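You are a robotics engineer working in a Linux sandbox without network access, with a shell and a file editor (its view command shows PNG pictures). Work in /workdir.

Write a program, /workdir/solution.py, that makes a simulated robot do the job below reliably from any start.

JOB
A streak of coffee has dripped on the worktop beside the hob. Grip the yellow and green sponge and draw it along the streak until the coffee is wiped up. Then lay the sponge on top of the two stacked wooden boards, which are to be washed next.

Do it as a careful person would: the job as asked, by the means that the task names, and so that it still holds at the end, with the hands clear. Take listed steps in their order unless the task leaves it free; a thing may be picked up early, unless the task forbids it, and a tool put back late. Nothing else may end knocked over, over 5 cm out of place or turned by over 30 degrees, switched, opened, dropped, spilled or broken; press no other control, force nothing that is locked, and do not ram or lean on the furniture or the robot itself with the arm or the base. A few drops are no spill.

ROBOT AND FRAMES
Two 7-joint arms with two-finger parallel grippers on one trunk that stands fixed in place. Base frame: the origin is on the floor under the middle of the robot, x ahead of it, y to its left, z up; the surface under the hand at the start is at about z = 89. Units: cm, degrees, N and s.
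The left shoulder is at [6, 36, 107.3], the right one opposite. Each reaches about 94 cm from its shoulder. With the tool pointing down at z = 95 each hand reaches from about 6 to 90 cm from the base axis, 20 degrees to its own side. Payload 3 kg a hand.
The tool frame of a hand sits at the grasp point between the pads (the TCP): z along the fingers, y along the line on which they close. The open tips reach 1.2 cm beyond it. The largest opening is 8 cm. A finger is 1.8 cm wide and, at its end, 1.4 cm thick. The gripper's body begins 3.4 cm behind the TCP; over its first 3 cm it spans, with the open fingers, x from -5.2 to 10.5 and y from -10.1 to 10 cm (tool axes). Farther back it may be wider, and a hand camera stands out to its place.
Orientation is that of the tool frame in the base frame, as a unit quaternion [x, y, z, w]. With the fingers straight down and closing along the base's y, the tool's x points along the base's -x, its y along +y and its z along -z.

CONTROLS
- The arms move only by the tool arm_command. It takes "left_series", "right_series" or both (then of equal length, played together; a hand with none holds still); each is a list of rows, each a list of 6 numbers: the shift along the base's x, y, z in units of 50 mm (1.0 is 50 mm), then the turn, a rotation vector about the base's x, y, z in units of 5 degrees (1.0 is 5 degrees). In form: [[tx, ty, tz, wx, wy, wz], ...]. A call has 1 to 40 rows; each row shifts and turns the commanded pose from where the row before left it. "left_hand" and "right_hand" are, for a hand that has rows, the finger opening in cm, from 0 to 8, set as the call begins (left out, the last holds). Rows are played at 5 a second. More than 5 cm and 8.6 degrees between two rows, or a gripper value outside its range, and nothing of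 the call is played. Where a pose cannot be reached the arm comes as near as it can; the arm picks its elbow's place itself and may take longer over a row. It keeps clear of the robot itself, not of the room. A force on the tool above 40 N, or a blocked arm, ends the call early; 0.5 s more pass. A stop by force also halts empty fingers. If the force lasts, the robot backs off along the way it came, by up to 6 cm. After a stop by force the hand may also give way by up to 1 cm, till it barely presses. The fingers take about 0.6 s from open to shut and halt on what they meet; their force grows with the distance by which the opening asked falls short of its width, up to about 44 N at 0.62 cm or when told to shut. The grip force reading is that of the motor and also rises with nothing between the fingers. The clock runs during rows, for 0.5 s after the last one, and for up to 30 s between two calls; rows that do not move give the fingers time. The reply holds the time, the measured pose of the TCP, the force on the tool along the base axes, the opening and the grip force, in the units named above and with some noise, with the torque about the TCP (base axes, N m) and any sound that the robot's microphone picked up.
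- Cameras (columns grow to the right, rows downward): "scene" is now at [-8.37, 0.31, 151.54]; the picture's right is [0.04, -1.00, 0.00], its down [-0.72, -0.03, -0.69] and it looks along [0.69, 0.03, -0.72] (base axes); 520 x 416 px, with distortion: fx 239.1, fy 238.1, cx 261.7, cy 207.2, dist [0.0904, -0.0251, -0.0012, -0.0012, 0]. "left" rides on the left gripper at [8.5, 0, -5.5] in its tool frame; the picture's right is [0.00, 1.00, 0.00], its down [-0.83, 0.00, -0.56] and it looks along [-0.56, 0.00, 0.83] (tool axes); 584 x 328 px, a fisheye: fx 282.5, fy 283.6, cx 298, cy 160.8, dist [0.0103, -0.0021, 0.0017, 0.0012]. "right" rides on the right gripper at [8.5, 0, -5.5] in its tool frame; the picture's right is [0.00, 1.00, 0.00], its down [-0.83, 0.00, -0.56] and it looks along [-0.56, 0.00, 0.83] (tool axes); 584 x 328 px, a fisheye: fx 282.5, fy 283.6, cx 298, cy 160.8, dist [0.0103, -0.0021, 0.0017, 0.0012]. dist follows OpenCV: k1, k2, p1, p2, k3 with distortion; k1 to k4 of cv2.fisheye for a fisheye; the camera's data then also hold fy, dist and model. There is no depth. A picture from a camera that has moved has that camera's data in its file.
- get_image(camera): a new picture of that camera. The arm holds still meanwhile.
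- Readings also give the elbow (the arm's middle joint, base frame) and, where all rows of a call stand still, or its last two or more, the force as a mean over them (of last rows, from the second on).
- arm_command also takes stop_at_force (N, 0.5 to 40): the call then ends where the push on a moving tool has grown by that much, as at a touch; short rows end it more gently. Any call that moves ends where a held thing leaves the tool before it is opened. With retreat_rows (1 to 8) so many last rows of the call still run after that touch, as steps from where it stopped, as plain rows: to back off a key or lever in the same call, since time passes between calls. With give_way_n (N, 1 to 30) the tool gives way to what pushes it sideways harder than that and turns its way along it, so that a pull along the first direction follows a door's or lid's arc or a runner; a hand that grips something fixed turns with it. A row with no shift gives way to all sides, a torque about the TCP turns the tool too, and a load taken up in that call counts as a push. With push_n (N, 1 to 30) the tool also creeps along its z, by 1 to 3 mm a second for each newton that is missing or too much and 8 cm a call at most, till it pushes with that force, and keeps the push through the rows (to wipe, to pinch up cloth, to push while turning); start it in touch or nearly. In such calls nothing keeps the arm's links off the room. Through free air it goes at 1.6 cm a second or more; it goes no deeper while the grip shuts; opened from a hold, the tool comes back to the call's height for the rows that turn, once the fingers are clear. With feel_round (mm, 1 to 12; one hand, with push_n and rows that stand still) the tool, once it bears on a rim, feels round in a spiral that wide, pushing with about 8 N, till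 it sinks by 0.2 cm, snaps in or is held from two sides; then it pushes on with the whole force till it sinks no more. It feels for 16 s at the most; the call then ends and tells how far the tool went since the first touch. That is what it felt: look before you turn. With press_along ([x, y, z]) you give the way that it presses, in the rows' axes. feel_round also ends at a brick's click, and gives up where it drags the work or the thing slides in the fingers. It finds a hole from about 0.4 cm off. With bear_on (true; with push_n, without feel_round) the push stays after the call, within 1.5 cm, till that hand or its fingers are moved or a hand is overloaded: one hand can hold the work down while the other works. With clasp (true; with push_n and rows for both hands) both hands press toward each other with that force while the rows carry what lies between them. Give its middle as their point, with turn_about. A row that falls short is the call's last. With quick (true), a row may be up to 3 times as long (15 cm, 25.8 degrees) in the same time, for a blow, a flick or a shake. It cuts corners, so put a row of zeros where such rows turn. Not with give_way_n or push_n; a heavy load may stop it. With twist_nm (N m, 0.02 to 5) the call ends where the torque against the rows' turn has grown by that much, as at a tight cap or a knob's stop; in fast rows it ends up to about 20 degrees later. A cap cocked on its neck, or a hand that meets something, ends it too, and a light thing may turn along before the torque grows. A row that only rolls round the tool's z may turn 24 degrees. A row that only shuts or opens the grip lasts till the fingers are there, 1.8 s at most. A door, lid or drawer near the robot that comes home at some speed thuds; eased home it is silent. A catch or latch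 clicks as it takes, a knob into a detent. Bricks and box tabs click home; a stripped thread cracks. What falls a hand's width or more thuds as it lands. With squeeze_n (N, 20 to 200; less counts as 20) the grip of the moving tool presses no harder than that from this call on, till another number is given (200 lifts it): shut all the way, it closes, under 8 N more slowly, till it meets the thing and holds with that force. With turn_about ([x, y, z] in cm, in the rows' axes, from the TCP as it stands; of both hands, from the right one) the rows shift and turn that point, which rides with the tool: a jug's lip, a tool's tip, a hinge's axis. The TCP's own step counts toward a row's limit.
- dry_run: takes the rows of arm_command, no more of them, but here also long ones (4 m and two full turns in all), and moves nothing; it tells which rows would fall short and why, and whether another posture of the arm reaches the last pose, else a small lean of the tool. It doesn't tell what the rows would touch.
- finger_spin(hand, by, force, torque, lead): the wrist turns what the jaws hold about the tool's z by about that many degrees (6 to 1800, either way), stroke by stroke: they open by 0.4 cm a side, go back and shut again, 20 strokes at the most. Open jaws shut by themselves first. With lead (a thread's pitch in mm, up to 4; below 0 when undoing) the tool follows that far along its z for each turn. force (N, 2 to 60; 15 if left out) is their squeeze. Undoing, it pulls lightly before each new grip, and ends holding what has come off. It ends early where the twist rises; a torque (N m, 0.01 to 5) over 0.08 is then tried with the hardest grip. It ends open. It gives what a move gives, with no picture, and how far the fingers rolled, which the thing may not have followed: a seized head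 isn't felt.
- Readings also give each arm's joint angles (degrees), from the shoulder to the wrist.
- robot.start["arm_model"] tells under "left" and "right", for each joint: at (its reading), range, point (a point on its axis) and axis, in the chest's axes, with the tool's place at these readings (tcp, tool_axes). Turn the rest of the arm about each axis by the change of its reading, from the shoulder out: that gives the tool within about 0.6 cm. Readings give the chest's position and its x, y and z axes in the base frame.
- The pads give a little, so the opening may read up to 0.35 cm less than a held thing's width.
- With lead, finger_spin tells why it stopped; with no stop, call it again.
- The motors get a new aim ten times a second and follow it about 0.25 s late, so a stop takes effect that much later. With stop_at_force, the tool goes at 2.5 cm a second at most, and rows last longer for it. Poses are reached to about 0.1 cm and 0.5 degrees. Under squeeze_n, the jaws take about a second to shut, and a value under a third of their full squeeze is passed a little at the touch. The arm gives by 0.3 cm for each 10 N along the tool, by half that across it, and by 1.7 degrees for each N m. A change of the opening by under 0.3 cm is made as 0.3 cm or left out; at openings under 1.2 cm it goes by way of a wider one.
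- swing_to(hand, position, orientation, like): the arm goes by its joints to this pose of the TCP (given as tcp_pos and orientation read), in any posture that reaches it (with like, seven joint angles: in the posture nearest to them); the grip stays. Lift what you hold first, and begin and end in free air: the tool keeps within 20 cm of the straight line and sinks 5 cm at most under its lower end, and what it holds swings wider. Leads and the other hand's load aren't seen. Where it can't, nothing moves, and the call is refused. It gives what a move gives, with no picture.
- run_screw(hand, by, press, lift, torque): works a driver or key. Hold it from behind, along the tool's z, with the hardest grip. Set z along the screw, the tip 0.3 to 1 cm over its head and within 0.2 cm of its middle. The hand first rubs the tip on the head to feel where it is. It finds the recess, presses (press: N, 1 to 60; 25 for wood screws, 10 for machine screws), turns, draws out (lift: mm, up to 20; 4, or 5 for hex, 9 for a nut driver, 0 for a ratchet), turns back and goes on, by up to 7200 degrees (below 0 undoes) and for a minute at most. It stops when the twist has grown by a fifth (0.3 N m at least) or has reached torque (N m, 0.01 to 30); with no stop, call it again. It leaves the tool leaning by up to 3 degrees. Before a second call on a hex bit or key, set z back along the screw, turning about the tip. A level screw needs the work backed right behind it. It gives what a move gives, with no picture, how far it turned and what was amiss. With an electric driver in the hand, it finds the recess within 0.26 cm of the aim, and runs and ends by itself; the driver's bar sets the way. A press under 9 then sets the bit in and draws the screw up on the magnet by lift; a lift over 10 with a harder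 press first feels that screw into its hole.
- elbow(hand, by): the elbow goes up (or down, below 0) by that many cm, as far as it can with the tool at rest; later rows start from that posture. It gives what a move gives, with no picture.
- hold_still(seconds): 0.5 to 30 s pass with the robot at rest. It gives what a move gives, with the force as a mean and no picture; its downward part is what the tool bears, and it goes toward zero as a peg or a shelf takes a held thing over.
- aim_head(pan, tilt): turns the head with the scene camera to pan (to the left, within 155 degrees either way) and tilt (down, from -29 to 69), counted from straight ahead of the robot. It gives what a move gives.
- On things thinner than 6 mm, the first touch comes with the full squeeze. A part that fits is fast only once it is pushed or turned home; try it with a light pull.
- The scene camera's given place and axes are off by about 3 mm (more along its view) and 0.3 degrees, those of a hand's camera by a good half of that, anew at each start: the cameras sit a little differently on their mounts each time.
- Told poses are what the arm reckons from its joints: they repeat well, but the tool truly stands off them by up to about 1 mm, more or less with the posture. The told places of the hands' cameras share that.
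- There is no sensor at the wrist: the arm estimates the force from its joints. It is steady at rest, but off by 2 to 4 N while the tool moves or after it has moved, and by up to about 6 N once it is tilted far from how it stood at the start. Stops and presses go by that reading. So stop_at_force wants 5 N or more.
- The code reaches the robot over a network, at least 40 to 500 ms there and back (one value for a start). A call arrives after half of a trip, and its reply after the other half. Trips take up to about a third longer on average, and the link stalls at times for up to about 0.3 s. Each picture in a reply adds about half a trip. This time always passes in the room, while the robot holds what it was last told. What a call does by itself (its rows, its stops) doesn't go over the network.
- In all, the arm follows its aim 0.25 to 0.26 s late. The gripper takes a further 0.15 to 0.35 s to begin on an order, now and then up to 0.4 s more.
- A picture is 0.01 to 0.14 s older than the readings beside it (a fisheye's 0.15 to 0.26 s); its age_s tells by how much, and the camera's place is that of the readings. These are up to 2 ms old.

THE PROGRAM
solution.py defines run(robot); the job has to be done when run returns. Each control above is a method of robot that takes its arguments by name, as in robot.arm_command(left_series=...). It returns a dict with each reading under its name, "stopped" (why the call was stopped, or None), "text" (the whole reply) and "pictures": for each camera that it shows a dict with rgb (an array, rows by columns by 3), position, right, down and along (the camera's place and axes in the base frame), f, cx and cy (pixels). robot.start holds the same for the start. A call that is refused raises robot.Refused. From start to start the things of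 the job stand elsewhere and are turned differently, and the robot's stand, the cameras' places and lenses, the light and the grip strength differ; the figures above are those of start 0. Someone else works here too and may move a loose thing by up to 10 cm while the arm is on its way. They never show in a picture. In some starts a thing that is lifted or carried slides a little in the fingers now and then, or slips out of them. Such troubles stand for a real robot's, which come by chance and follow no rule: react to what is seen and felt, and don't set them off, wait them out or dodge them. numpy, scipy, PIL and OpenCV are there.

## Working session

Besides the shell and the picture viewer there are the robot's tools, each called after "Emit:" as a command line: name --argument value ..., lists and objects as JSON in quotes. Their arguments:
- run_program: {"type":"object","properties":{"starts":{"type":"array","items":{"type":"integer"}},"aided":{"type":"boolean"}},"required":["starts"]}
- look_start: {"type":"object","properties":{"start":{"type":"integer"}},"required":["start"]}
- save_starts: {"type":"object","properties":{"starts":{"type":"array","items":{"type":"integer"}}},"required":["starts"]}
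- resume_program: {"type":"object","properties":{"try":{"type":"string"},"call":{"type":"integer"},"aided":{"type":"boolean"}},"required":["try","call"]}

Start 0 reads:
time_s: 0.0
left_tcp_pos: [50.43, 24.34, 120.73]
left_orientation: [0.0, 1.0, 0.0, 0.0]
left_ft_force: [0.0, 0.0, 0.0]
left_moment: [0.0, 0.0, 0.0]
left_opening: 7.99
left_grasp_force: 0.1
left_joint angles: [6.7, -18.5, 6.8, 118.3, 2.2, 80.1, 12.8]
left_elbow: [3.6, 35.31, 139.9]
right_tcp_pos: [62.6, -19.96, 111.54]
right_orientation: [0.001, 1.0, -0.001, -0.001]
right_ft_force: [0.0, 0.0, 0.0]
right_moment: [0.0, 0.0, 0.0]
right_opening: 7.99
right_grasp_force: 0.1
right_joint angles: [11.0, 5.5, 5.0, 105.0, -0.5, 69.6, 16.3]
right_elbow: [16.79, -33.2, 138.01]
chest position: [0.01, -0.01, 107.3]
chest axes: [[1.0, -0.0004, 0.0], [0.0004, 1.0, 0.0], [0.0, 0.0, 1.0]]
head pan, tilt: [2.2, 46.1]
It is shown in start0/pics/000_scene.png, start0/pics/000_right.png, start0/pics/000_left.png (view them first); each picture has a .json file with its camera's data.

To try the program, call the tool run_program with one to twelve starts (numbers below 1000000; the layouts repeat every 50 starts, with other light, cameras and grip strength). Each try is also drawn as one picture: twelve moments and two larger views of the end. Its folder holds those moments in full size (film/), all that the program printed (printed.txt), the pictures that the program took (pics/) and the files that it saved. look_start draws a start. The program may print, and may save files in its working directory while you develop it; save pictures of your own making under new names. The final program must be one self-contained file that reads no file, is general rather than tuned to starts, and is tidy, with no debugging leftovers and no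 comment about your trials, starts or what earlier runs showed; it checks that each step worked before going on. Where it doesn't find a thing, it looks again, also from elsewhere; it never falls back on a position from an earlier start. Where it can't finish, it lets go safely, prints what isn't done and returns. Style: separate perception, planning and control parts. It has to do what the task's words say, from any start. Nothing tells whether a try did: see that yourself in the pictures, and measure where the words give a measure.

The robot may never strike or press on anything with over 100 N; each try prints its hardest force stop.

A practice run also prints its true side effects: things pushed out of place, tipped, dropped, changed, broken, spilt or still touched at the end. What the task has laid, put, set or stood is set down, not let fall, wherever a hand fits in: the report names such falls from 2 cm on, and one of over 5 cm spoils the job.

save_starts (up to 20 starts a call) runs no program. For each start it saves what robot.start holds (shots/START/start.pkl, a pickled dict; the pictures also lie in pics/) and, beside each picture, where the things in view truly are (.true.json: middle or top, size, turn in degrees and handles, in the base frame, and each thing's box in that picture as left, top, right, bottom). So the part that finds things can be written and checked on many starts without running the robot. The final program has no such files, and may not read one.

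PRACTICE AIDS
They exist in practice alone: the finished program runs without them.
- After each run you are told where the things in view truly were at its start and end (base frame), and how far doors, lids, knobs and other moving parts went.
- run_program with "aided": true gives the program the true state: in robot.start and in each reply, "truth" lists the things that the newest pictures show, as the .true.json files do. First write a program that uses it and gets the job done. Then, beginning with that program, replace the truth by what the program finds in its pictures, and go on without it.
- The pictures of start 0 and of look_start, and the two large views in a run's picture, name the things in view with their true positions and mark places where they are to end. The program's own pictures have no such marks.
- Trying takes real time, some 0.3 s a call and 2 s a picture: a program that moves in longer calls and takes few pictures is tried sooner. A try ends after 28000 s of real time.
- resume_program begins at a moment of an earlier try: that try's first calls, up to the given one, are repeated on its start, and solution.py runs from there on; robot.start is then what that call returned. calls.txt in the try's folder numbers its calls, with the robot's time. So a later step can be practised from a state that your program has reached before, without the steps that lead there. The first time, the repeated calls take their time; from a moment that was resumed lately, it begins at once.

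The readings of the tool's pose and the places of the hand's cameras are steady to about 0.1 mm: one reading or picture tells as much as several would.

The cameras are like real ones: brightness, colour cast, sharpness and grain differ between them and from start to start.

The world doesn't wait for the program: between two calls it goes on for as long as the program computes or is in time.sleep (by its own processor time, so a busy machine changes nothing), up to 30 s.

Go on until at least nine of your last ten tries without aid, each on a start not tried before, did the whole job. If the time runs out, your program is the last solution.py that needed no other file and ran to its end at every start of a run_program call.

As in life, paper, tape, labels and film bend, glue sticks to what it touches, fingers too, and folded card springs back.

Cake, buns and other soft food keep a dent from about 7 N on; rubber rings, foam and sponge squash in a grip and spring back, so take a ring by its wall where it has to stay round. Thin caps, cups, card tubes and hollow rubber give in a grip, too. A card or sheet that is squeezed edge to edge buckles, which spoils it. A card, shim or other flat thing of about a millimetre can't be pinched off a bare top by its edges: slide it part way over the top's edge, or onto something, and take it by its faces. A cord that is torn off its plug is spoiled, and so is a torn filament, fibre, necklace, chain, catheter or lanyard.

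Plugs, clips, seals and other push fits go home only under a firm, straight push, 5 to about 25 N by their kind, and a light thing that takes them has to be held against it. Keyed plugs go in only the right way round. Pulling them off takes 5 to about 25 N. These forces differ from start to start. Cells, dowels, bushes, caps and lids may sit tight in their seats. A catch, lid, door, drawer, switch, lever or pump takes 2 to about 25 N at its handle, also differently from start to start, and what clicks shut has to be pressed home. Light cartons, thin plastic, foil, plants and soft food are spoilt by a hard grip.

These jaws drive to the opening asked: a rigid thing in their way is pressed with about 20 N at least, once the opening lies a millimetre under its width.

```bash
cd /workdir; ls -laR . | head -50; cat start0/pics/*.json
```

```text
.:
total 16
drwxr-xr-x  4 agent agent 4096 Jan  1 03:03 .
drwxr-xr-x 22 root  root  4096 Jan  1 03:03 ..
drwxr-xr-x  2 agent agent 4096 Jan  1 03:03 pics
drwxr-xr-x  3 agent agent 4096 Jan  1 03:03 start0

./pics:
total 8
drwxr-xr-x 2 agent agent 4096 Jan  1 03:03 .
drwxr-xr-x 4 agent agent 4096 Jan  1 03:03 ..

./start0:
total 12
drwxr-xr-x 3 agent agent 4096 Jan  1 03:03 .
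drwxr-xr-x 4 agent agent 4096 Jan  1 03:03 ..
drwxr-xr-x 2 agent agent 4096 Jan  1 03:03 pics

./start0/pics:
total 936
drwxr-xr-x 2 agent agent   4096 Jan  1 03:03 .
drwxr-xr-x 3 agent agent   4096 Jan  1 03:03 ..
-rw-r--r-- 1 agent agent    269 Jan  1  1970 000_left.json
-rw-r--r-- 1 agent agent 327957 Jan  1  1970 000_left.png
-rw-r--r-- 1 agent agent    272 Jan  1  1970 000_right.json
-rw-r--r-- 1 agent agent 270358 Jan  1  1970 000_right.png
-rw-r--r-- 1 agent agent    275 Jan  1  1970 000_scene.json
-rw-r--r-- 1 agent agent 328940 Jan  1  1970 000_scene.png
{"position": [41.91, 24.4, 126.2], "right": [0.0011, 1.0, -0.0013], "down": [0.8266, -0.0003, 0.5628], "along": [0.5628, -0.0017, -0.8266], "f": 282.5, "cx": 298.0, "cy": 160.8, "fy": 283.6, "dist": [0.0103, -0.0021, 0.0017, 0.0012], "model": "fisheye", "age_s": 0.196}{"position": [54.06, -19.95, 117.06], "right": [0.0032, 1.0, -0.0026], "down": [0.8276, -0.0012, 0.5613], "along": [0.5613, -0.0039, -0.8276], "f": 282.5, "cx": 298.0, "cy": 160.8, "fy": 283.6, "dist": [0.0103, -0.0021, 0.0017, 0.0012], "model": "fisheye", "age_s": 0.188}{"position": [-8.37, 0.31, 151.54], "right": [0.0376, -0.9993, 0.0], "down": [-0.7203, -0.0271, -0.6932], "along": [0.6927, 0.0261, -0.7208], "f": 239.1, "cx": 261.7, "cy": 207.2, "fy": 238.1, "dist": [0.0904, -0.0251, -0.0012, -0.0012, 0], "model": "radial", "age_s": 0.097}
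```

View /workdir/start0/pics/000_scene.png

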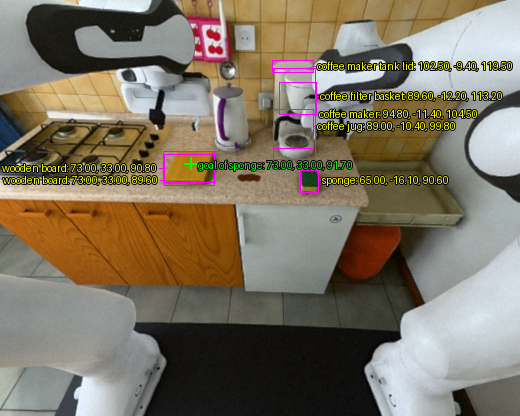

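View /workdir/start0/pics/000_right.png

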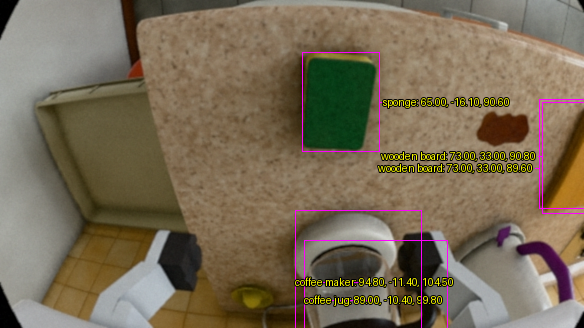

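View /workdir/start0/pics/000_left.png

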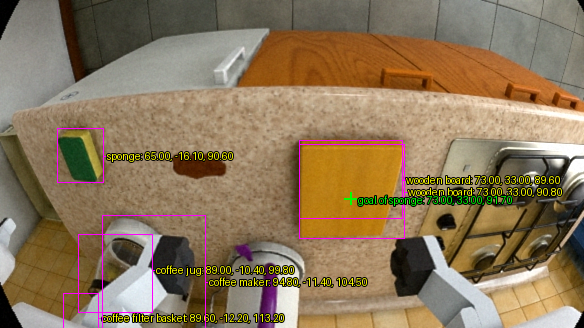

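Emit:
save_starts --starts '[0,1,2,3,4,5,6,7,8,9,10,11,12,13,14,15,16,17,18,19]'

```text
shots/0: start.pkl, pics/000_scene.true.json, pics/000_right.true.json, pics/000_left.true.json
shots/1: start.pkl, pics/000_scene.true.json, pics/000_right.true.json, pics/000_left.true.json
shots/2: start.pkl, pics/000_scene.true.json, pics/000_right.true.json, pics/000_left.true.json
shots/3: start.pkl, pics/000_scene.true.json, pics/000_right.true.json, pics/000_left.true.json
shots/4: start.pkl, pics/000_scene.true.json, pics/000_right.true.json, pics/000_left.true.json
shots/5: start.pkl, pics/000_scene.true.json, pics/000_right.true.json, pics/000_left.true.json
shots/6: start.pkl, pics/000_scene.true.json, pics/000_right.true.json, pics/000_left.true.json
shots/7: start.pkl, pics/000_scene.true.json, pics/000_right.true.json, pics/000_left.true.json
shots/8: start.pkl, pics/000_scene.true.json, pics/000_right.true.json, pics/000_left.true.json
shots/9: start.pkl, pics/000_scene.true.json, pics/000_right.true.json, pics/000_left.true.json
shots/10: start.pkl, pics/000_scene.true.json, pics/000_right.true.json, pics/000_left.true.json
shots/11: start.pkl, pics/000_scene.true.json, pics/000_right.true.json, pics/000_left.true.json
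shots/12: start.pkl, pics/000_scene.true.json, pics/000_right.true.json, pics/000_left.true.json
shots/13: start.pkl, pics/000_scene.true.json, pics/000_right.true.json, pics/000_left.true.json
shots/14: start.pkl, pics/000_scene.true.json, pics/000_right.true.json, pics/000_left.true.json
shots/15: start.pkl, pics/000_scene.true.json, pics/000_right.true.json, pics/000_left.true.json
shots/16: start.pkl, pics/000_scene.true.json, pics/000_right.true.json, pics/000_left.true.json
shots/17: start.pkl, pics/000_scene.true.json, pics/000_right.true.json, pics/000_left.true.json
shots/18: start.pkl, pics/000_scene.true.json, pics/000_right.true.json, pics/000_left.true.json
shots/19: start.pkl, pics/000_scene.true.json, pics/000_right.true.json, pics/000_left.true.json
```

```bash
cd /workdir; ls -la . shots shots/0 shots/0/pics; nproc; python3 -c "import cv2,scipy,numpy,sys;print(cv2.__version__,scipy.__version__,numpy.__version__,sys.version)"
```

```text
.:
total 20
drwxr-xr-x  5 agent agent 4096 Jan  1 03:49 .
drwxr-xr-x 22 root  root  4096 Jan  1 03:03 ..
drwxr-xr-x  2 agent agent 4096 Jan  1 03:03 pics
drwxr-xr-x 22 agent agent 4096 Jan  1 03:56 shots
drwxr-xr-x  3 agent agent 4096 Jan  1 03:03 start0

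shots:
total 88
drwxr-xr-x 22 agent agent 4096 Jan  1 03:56 .
drwxr-xr-x  5 agent agent 4096 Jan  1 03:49 ..
drwxr-xr-x  3 agent agent 4096 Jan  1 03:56 0
drwxr-xr-x  3 agent agent 4096 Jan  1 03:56 1
drwxr-xr-x  3 agent agent 4096 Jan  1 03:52 10
drwxr-xr-x  3 agent agent 4096 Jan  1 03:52 11
drwxr-xr-x  3 agent agent 4096 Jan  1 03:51 12
drwxr-xr-x  3 agent agent 4096 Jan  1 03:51 13
drwxr-xr-x  3 agent agent 4096 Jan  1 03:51 14
drwxr-xr-x  3 agent agent 4096 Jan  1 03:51 15
drwxr-xr-x  3 agent agent 4096 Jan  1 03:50 16
drwxr-xr-x  3 agent agent 4096 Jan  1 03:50 17
drwxr-xr-x  3 agent agent 4096 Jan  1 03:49 18
drwxr-xr-x  3 agent agent 4096 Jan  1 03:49 19
drwxr-xr-x  3 agent agent 4096 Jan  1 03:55 2
drwxr-xr-x  3 agent agent 4096 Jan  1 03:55 3
drwxr-xr-x  3 agent agent 4096 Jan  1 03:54 4
drwxr-xr-x  3 agent agent 4096 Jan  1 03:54 5
drwxr-xr-x  3 agent agent 4096 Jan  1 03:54 6
drwxr-xr-x  3 agent agent 4096 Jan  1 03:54 7
drwxr-xr-x  3 agent agent 4096 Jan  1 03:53 8
drwxr-xr-x  3 agent agent 4096 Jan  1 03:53 9

shots/0:
total 1776
drwxr-xr-x  3 agent agent    4096 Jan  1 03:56 .
drwxr-xr-x 22 agent agent    4096 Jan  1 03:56 ..
drwxr-xr-x  2 agent agent    4096 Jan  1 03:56 pics
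-rw-r--r--  1 agent agent 1803286 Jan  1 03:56 start.pkl

shots/0/pics:
total 960
drwxr-xr-x 2 agent agent   4096 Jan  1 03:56 .
drwxr-xr-x 3 agent agent   4096 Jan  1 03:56 ..
-rw-r--r-- 1 agent agent    269 Jan  1  1970 000_left.json
-rw-r--r-- 1 agent agent 334396 Jan  1  1970 000_left.png
-rw-r--r-- 1 agent agent   1376 Jan  1  1970 000_left.true.json
-rw-r--r-- 1 agent agent    272 Jan  1  1970 000_right.json
-rw-r--r-- 1 agent agent 274548 Jan  1  1970 000_right.png
-rw-r--r-- 1 agent agent   1349 Jan  1  1970 000_right.true.json
-rw-r--r-- 1 agent agent    275 Jan  1  1970 000_scene.json
-rw-r--r-- 1 agent agent 332038 Jan  1  1970 000_scene.png
-rw-r--r-- 1 agent agent   1405 Jan  1  1970 000_scene.true.json
2
4.12.0 1.16.1 2.3.5 3.13.15 (main, Aug  5 2026, 12:25:43) [GCC 15.3.0]
```

```bash
cd /workdir; cat shots/0/pics/000_scene.true.json; echo; python3 -c "
import pickle
d=pickle.load(open('shots/0/start.pkl','rb'))
for k,v in d.items():
    if k=='pictures':
        for c,p in v.items(): print(c,{a:(b.shape if hasattr(b,'shape') else b) for a,b in p.items()})
    else: print(repr(k),':',repr(v))
"
```

```text
{"time_s": 0.0, "things": [{"name": "sponge", "centre": [65.0, -16.1, 90.6], "corners": [[69.3, -19.3, 89.3], [69.6, -13.4, 89.3], [60.7, -12.9, 90.7], [60.4, -18.9, 89.3]], "top_z": 92.2, "box": [300, 170, 318, 192]}, {"name": "wooden board", "centre": [73.0, 33.0, 90.8], "size": [20.0, 16.0, 1.2], "yaw": 180.0, "tilt": 0, "foot_top_z": [90.2, 91.4], "box": [163, 151, 214, 182]}, {"name": "coffee filter basket", "centre": [89.6, -12.2, 113.2], "handles": [[87.6, -4.4, 116.6]], "moves": "turns", "axis": [0.0, 0.0, 1.0], "pivot": [90.6, -20.3, 114.0], "now": 0.0, "shut_open": [0.0, 105.0], "box": [279, 82, 316, 114]}, {"name": "coffee jug", "centre": [89.0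, -10.4, 99.8], "size": [17.4, 12.3, 13.1], "yaw": 106.0, "tilt": 0, "foot_top_z": [93.2, 106.3], "handles": [[86.9, -3.1, 100.2]], "box": [273, 109, 313, 148]}, {"name": "wooden board", "centre": [73.0, 33.0, 89.6], "size": [20.0, 16.0, 1.2], "yaw": 180.0, "tilt": 0, "foot_top_z": [89.0, 90.2], "box": [164, 154, 214, 185]}, {"name": "coffee maker", "centre": [94.8, -11.4, 104.5], "size": [26.2, 15.6, 31.0], "yaw": -166.0, "tilt": 0, "foot_top_z": [89.0, 120.0], "box": [273, 68, 315, 159]}, {"name": "coffee maker tank lid", "centre": [102.5, -9.4, 119.5], "handles": [[100.5, -1.6, 119.6]], "moves": "turns", "axis": [0.97, 0.24, 0.0], "pivot": [104.3, -16.6, 119.6], "now": -0.0, "shut_open": [0.0, 100.0], "box": [272, 60, 313, 72]}]}
'stopped' : None
'text' : 'time_s: 0.0\nleft_tcp_pos: [50.43, 24.34, 120.73]\nleft_orientation: [0.0, 1.0, 0.0, 0.0]\nleft_ft_force: [0.0, 0.0, 0.0]\nleft_moment: [0.0, 0.0, 0.0]\nleft_opening: 7.99\nleft_grasp_force: 0.1\nleft_joint angles: [6.7, -18.5, 6.8, 118.3, 2.2, 80.1, 12.8]\nleft_elbow: [3.6, 35.31, 139.9]\nright_tcp_pos: [62.6, -19.96, 111.54]\nright_orientation: [0.001, 1.0, -0.001, -0.001]\nright_ft_force: [0.0, 0.0, 0.0]\nright_moment: [0.0, 0.0, 0.0]\nright_opening: 7.99\nright_grasp_force: 0.1\nright_joint angles: [11.0, 5.5, 5.0, 105.0, -0.5, 69.6, 16.3]\nright_elbow: [16.79, -33.2, 138.01]\nchest position: [0.01, -0.01, 107.3]\nchest axes: [[1.0, -0.0004, 0.0], [0.0004, 1.0, 0.0], [0.0, 0.0, 1.0]]\nhead pan, tilt: [2.2, 46.1]'
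'time_s' : 0.0
'left_tcp_pos' : [50.43, 24.34, 120.73]
'left_orientation' : [0.0, 1.0, 0.0, 0.0]
'left_ft_force' : [0.0, 0.0, 0.0]
'left_moment' : [0.0, 0.0, 0.0]
'left_opening' : 7.99
'left_grasp_force' : 0.1
'left_joint angles' : [6.7, -18.5, 6.8, 118.3, 2.2, 80.1, 12.8]
'left_elbow' : [3.6, 35.31, 139.9]
'right_tcp_pos' : [62.6, -19.96, 111.54]
'right_orientation' : [0.001, 1.0, -0.001, -0.001]
'right_ft_force' : [0.0, 0.0, 0.0]
'right_moment' : [0.0, 0.0, 0.0]
'right_opening' : 7.99
'right_grasp_force' : 0.1
'right_joint angles' : [11.0, 5.5, 5.0, 105.0, -0.5, 69.6, 16.3]
'right_elbow' : [16.79, -33.2, 138.01]
'chest position' : [0.01, -0.01, 107.3]
'chest axes' : [[1.0, -0.0004, 0.0], [0.0004, 1.0, 0.0], [0.0, 0.0, 1.0]]
'head pan, tilt' : [2.2, 46.1]
scene {'position': (3,), 'right': (3,), 'down': (3,), 'along': (3,), 'f': 239.1, 'cx': 261.7, 'cy': 207.2, 'fy': 238.1, 'dist': (5,), 'model': 'radial', 'age_s': 0.097, 'rgb': (416, 520, 3)}
right {'position': (3,), 'right': (3,), 'down': (3,), 'along': (3,), 'f': 282.5, 'cx': 298.0, 'cy': 160.8, 'fy': 283.6, 'dist': (4,), 'model': 'fisheye', 'age_s': 0.188, 'rgb': (328, 584, 3)}
left {'position': (3,), 'right': (3,), 'down': (3,), 'along': (3,), 'f': 282.5, 'cx': 298.0, 'cy': 160.8, 'fy': 283.6, 'dist': (4,), 'model': 'fisheye', 'age_s': 0.196, 'rgb': (328, 584, 3)}
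'arm_model' : {'left': {'at': [6.72, -18.52, 6.79, 118.25, 2.18, 80.13, 12.79], 'range': [[-164.0, 164.0], [-99.0, 99.0], [-164.0, 164.0], [6.0, 174.0], [-164.0, 164.0], [-33.0, 179.0], [-209.0, 119.0]], 'point': [[6.0, 36.0, 0.0], [6.0, 36.0, 0.0], [-3.97, 37.18, 29.96], [3.63, 35.3, 32.57], [41.84, 26.3, 34.12], [41.84, 26.3, 34.12], [50.42, 24.36, 23.42]], 'axis': [[0.0, 0.0, -1.0], [0.1171, 0.9931, 0.0], [0.3154, -0.0372, -0.9482], [0.2276, 0.973, 0.0375], [-0.9608, 0.2181, 0.1711], [0.2214, 0.9752, 0.0001], [-0.0004, 0.0, 1.0]], 'slides': [False, False, False, False, False, False, False], 'tcp': [50.42, 24.36, 13.42], 'tool_axes': [[-1.0, 0.0, -0.0004], [0.0, 1.0, 0.0], [0.0004, 0.0, -1.0]]}, 'right': {'at': [10.98, 5.47, 5.04, 105.02, -0.54, 69.63, 16.31], 'range': [[-164.0, 164.0], [-99.0, 99.0], [-164.0, 164.0], [6.0, 174.0], [-164.0, 164.0], [-33.0, 179.0], [-209.0, 119.0]], 'point': [[6.0, -36.0, 0.0], [6.0, -36.0, 0.0], [8.96, -35.43, 31.46], [16.85, -33.16, 30.67], [54.19, -22.4, 24.98], [54.19, -22.4, 24.98], [62.63, -19.96, 14.26]], 'axis': [[0.0, 0.0, 1.0], [-0.1905, 0.9817, 0.0], [0.0935, 0.0182, 0.9955], [-0.2756, 0.9612, 0.0084], [0.8998, 0.261, -0.3496], [-0.2788, 0.9604, -0.0005], [-0.0014, -0.001, -1.0]], 'slides': [False, False, False, False, False, False, False], 'tcp': [62.61, -19.97, 4.26], 'tool_axes': [[-1.0, 0.0021, 0.0014], [0.0021, 1.0, -0.001], [-0.0014, -0.001, -1.0]]}}
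```

```bash
cd /workdir; cat > mont.py <<'E'
import sys,cv2,numpy as np
def mont(ims,cols,out,labels=None):
    h=max(i.shape[0] for i in ims); w=max(i.shape[1] for i in ims)
    rows=(len(ims)+cols-1)//cols
    M=np.zeros((rows*h,cols*w,3),np.uint8)
    for k,i in enumerate(ims):
        i=i.copy()
        if labels: cv2.putText(i,str(labels[k]),(4,16),0,0.55,(0,255,255),2)
        M[k//cols*h:k//cols*h+i.shape[0],k%cols*w:k%cols*w+i.shape[1]]=i
    cv2.imwrite(out,M)
if __name__=='__main__':
    a,b=int(sys.argv[2]),int(sys.argv[3]); cam=sys.argv[1]
    ims=[cv2.imread(f'shots/{s}/pics/000_{cam}.png') for s in range(a,b)]
    if cam=='scene': ims=[i[40:260] for i in ims]
    mont(ims,3,f'/tmp/m_{cam}.png',list(range(a,b)))
E
python3 mont.py scene 0 20; python3 mont.py left 0 12; python3 mont.py right 0 12
python3 - <<'E'
import json,pickle
for s in range(20):
    d=pickle.load(open(f'/workdir/shots/{s}/start.pkl','rb'))
    t={}
    for c in ['scene','left','right']:
        j=json.load(open(f'/workdir/shots/{s}/pics/000_{c}.true.json'))
        if s==0 and c=='left': print(j)
    print(s,d['left_tcp_pos'],d['right_tcp_pos'],d['left_orientation'],d['right_orientation'])
E
```

```text
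{'time_s': 0.0, 'things': [{'name': 'sponge', 'centre': [65.0, -16.1, 90.6], 'corners': [[69.3, -19.3, 89.3], [69.6, -13.4, 89.3], [60.7, -12.9, 90.7], [60.4, -18.9, 89.3]], 'top_z': 92.2, 'box': [57, 128, 103, 182]}, {'name': 'wooden board', 'centre': [73.0, 33.0, 90.8], 'size': [20.0, 16.0, 1.2], 'yaw': 180.0, 'tilt': 0, 'foot_top_z': [90.2, 91.4], 'box': [299, 144, 404, 238]}, {'name': 'coffee filter basket', 'centre': [89.6, -12.2, 113.2], 'handles': [[87.6, -4.4, 116.6]], 'moves': 'turns', 'axis': [0.0, 0.0, 1.0], 'pivot': [90.6, -20.3, 114.0], 'now': 0.0, 'shut_open': [0.0, 105.0], 'box': [63, 293, 98, 331]}, {'name': 'coffee jug', 'centre': [89.0, -10.4, 99.8], 'size': [17.4, 12.3, 13.1], 'yaw': 106.0, 'tilt': 0, 'foot_top_z': [93.2, 106.3], 'handles': [[86.9, -3.1, 100.2]], 'box': [78, 234, 152, 312]}, {'name': 'wooden board', 'centre': [73.0, 33.0, 89.6], 'size': [20.0, 16.0, 1.2], 'yaw': 180.0, 'tilt': 0, 'foot_top_z': [89.0, 90.2], 'box': [299, 140, 402, 218]}, {'name': 'coffee maker', 'centre': [94.8, -11.4, 104.5], 'size': [26.2, 15.6, 31.0], 'yaw': -166.0, 'tilt': 0, 'foot_top_z': [89.0, 120.0], 'box': [102, 215, 205, 355]}, {'name': 'coffee maker tank lid', 'centre': [102.5, -9.4, 119.5], 'handles': [[100.5, -1.6, 119.6]], 'moves': 'turns', 'axis': [0.97, 0.24, 0.0], 'pivot': [104.3, -16.6, 119.6], 'now': -0.0, 'shut_open': [0.0, 100.0]}]}
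0 [50.43, 24.34, 120.73] [62.6, -19.96, 111.54] [0.0, 1.0, 0.0, 0.0] [0.001, 1.0, -0.001, -0.001]
1 [61.89, 27.33, 111.8] [61.85, -31.24, 119.18] [0.0, 1.0, 0.0, 0.0] [0.0, 1.0, 0.0, 0.0]
2 [53.91, 24.47, 113.77] [58.93, -20.98, 118.65] [0.0, 1.0, 0.0, 0.0] [0.0, 1.0, 0.0, 0.0]
3 [48.66, 36.94, 119.86] [55.2, -14.13, 114.65] [0.001, 1.0, 0.0, -0.001] [0.001, 1.0, 0.0, 0.0]
4 [51.09, 28.15, 114.99] [62.93, -19.53, 116.79] [0.0, 1.0, -0.001, 0.0] [0.0, 1.0, 0.0, 0.0]
5 [47.45, 22.9, 114.5] [53.69, -15.75, 116.72] [0.0, 1.0, 0.0, 0.0] [0.0, 1.0, 0.0, 0.0]
6 [46.82, 30.12, 115.22] [57.12, -15.42, 117.61] [0.0, 1.0, 0.0, 0.0] [0.001, 1.0, 0.0, 0.0]
7 [51.08, 26.09, 117.34] [55.66, -23.38, 114.61] [0.0, 1.0, 0.0, 0.0] [0.001, 1.0, 0.0, 0.0]
8 [56.83, 39.93, 111.03] [63.47, -6.11, 112.46] [0.0, 1.0, -0.001, 0.0] [0.0, 1.0, 0.0, 0.0]
9 [55.57, 30.15, 120.06] [64.81, -12.33, 116.69] [0.001, 1.0, 0.0, 0.0] [0.0, 1.0, 0.0, 0.0]
10 [61.28, 32.16, 112.57] [59.3, -17.94, 112.15] [0.0, 1.0, 0.0, 0.0] [0.001, 1.0, 0.0, 0.001]
11 [47.61, 29.49, 111.93] [61.33, -19.97, 113.29] [0.0, 1.0, 0.0, 0.001] [0.001, 1.0, 0.0, 0.0]
12 [48.88, 31.48, 114.24] [58.77, -15.2, 115.98] [0.0, 1.0, 0.0, 0.0] [-0.001, 1.0, 0.0, 0.001]
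13 [58.41, 31.23, 119.21] [57.11, -17.86, 115.22] [0.001, 1.0, 0.0, 0.0] [0.001, 1.0, 0.0, -0.001]
14 [57.78, 34.01, 119.17] [67.3, -19.13, 113.39] [0.0, 1.0, 0.0, 0.001] [0.0, 1.0, 0.0, 0.0]
15 [59.3, 25.09, 118.36] [47.22, -20.54, 117.47] [0.0, 1.0, 0.0, 0.0] [0.0, 1.0, 0.0, 0.0]
16 [47.11, 29.23, 115.43] [62.29, -21.05, 117.54] [0.0, 1.0, 0.0, 0.0] [0.001, 1.0, 0.0, 0.001]
17 [59.93, 34.81, 111.36] [52.95, -12.59, 120.16] [0.001, 1.0, 0.0, 0.0] [0.0, 1.0, 0.0, 0.0]
18 [45.7, 24.26, 117.93] [47.8, -22.05, 120.36] [0.002, 1.0, 0.0, 0.0] [0.0, 1.0, -0.001, 0.0]
19 [52.62, 31.74, 118.61] [63.98, -25.47, 116.31] [0.0, 1.0, 0.0, 0.0] [0.0, 1.0, 0.0, 0.0]
```

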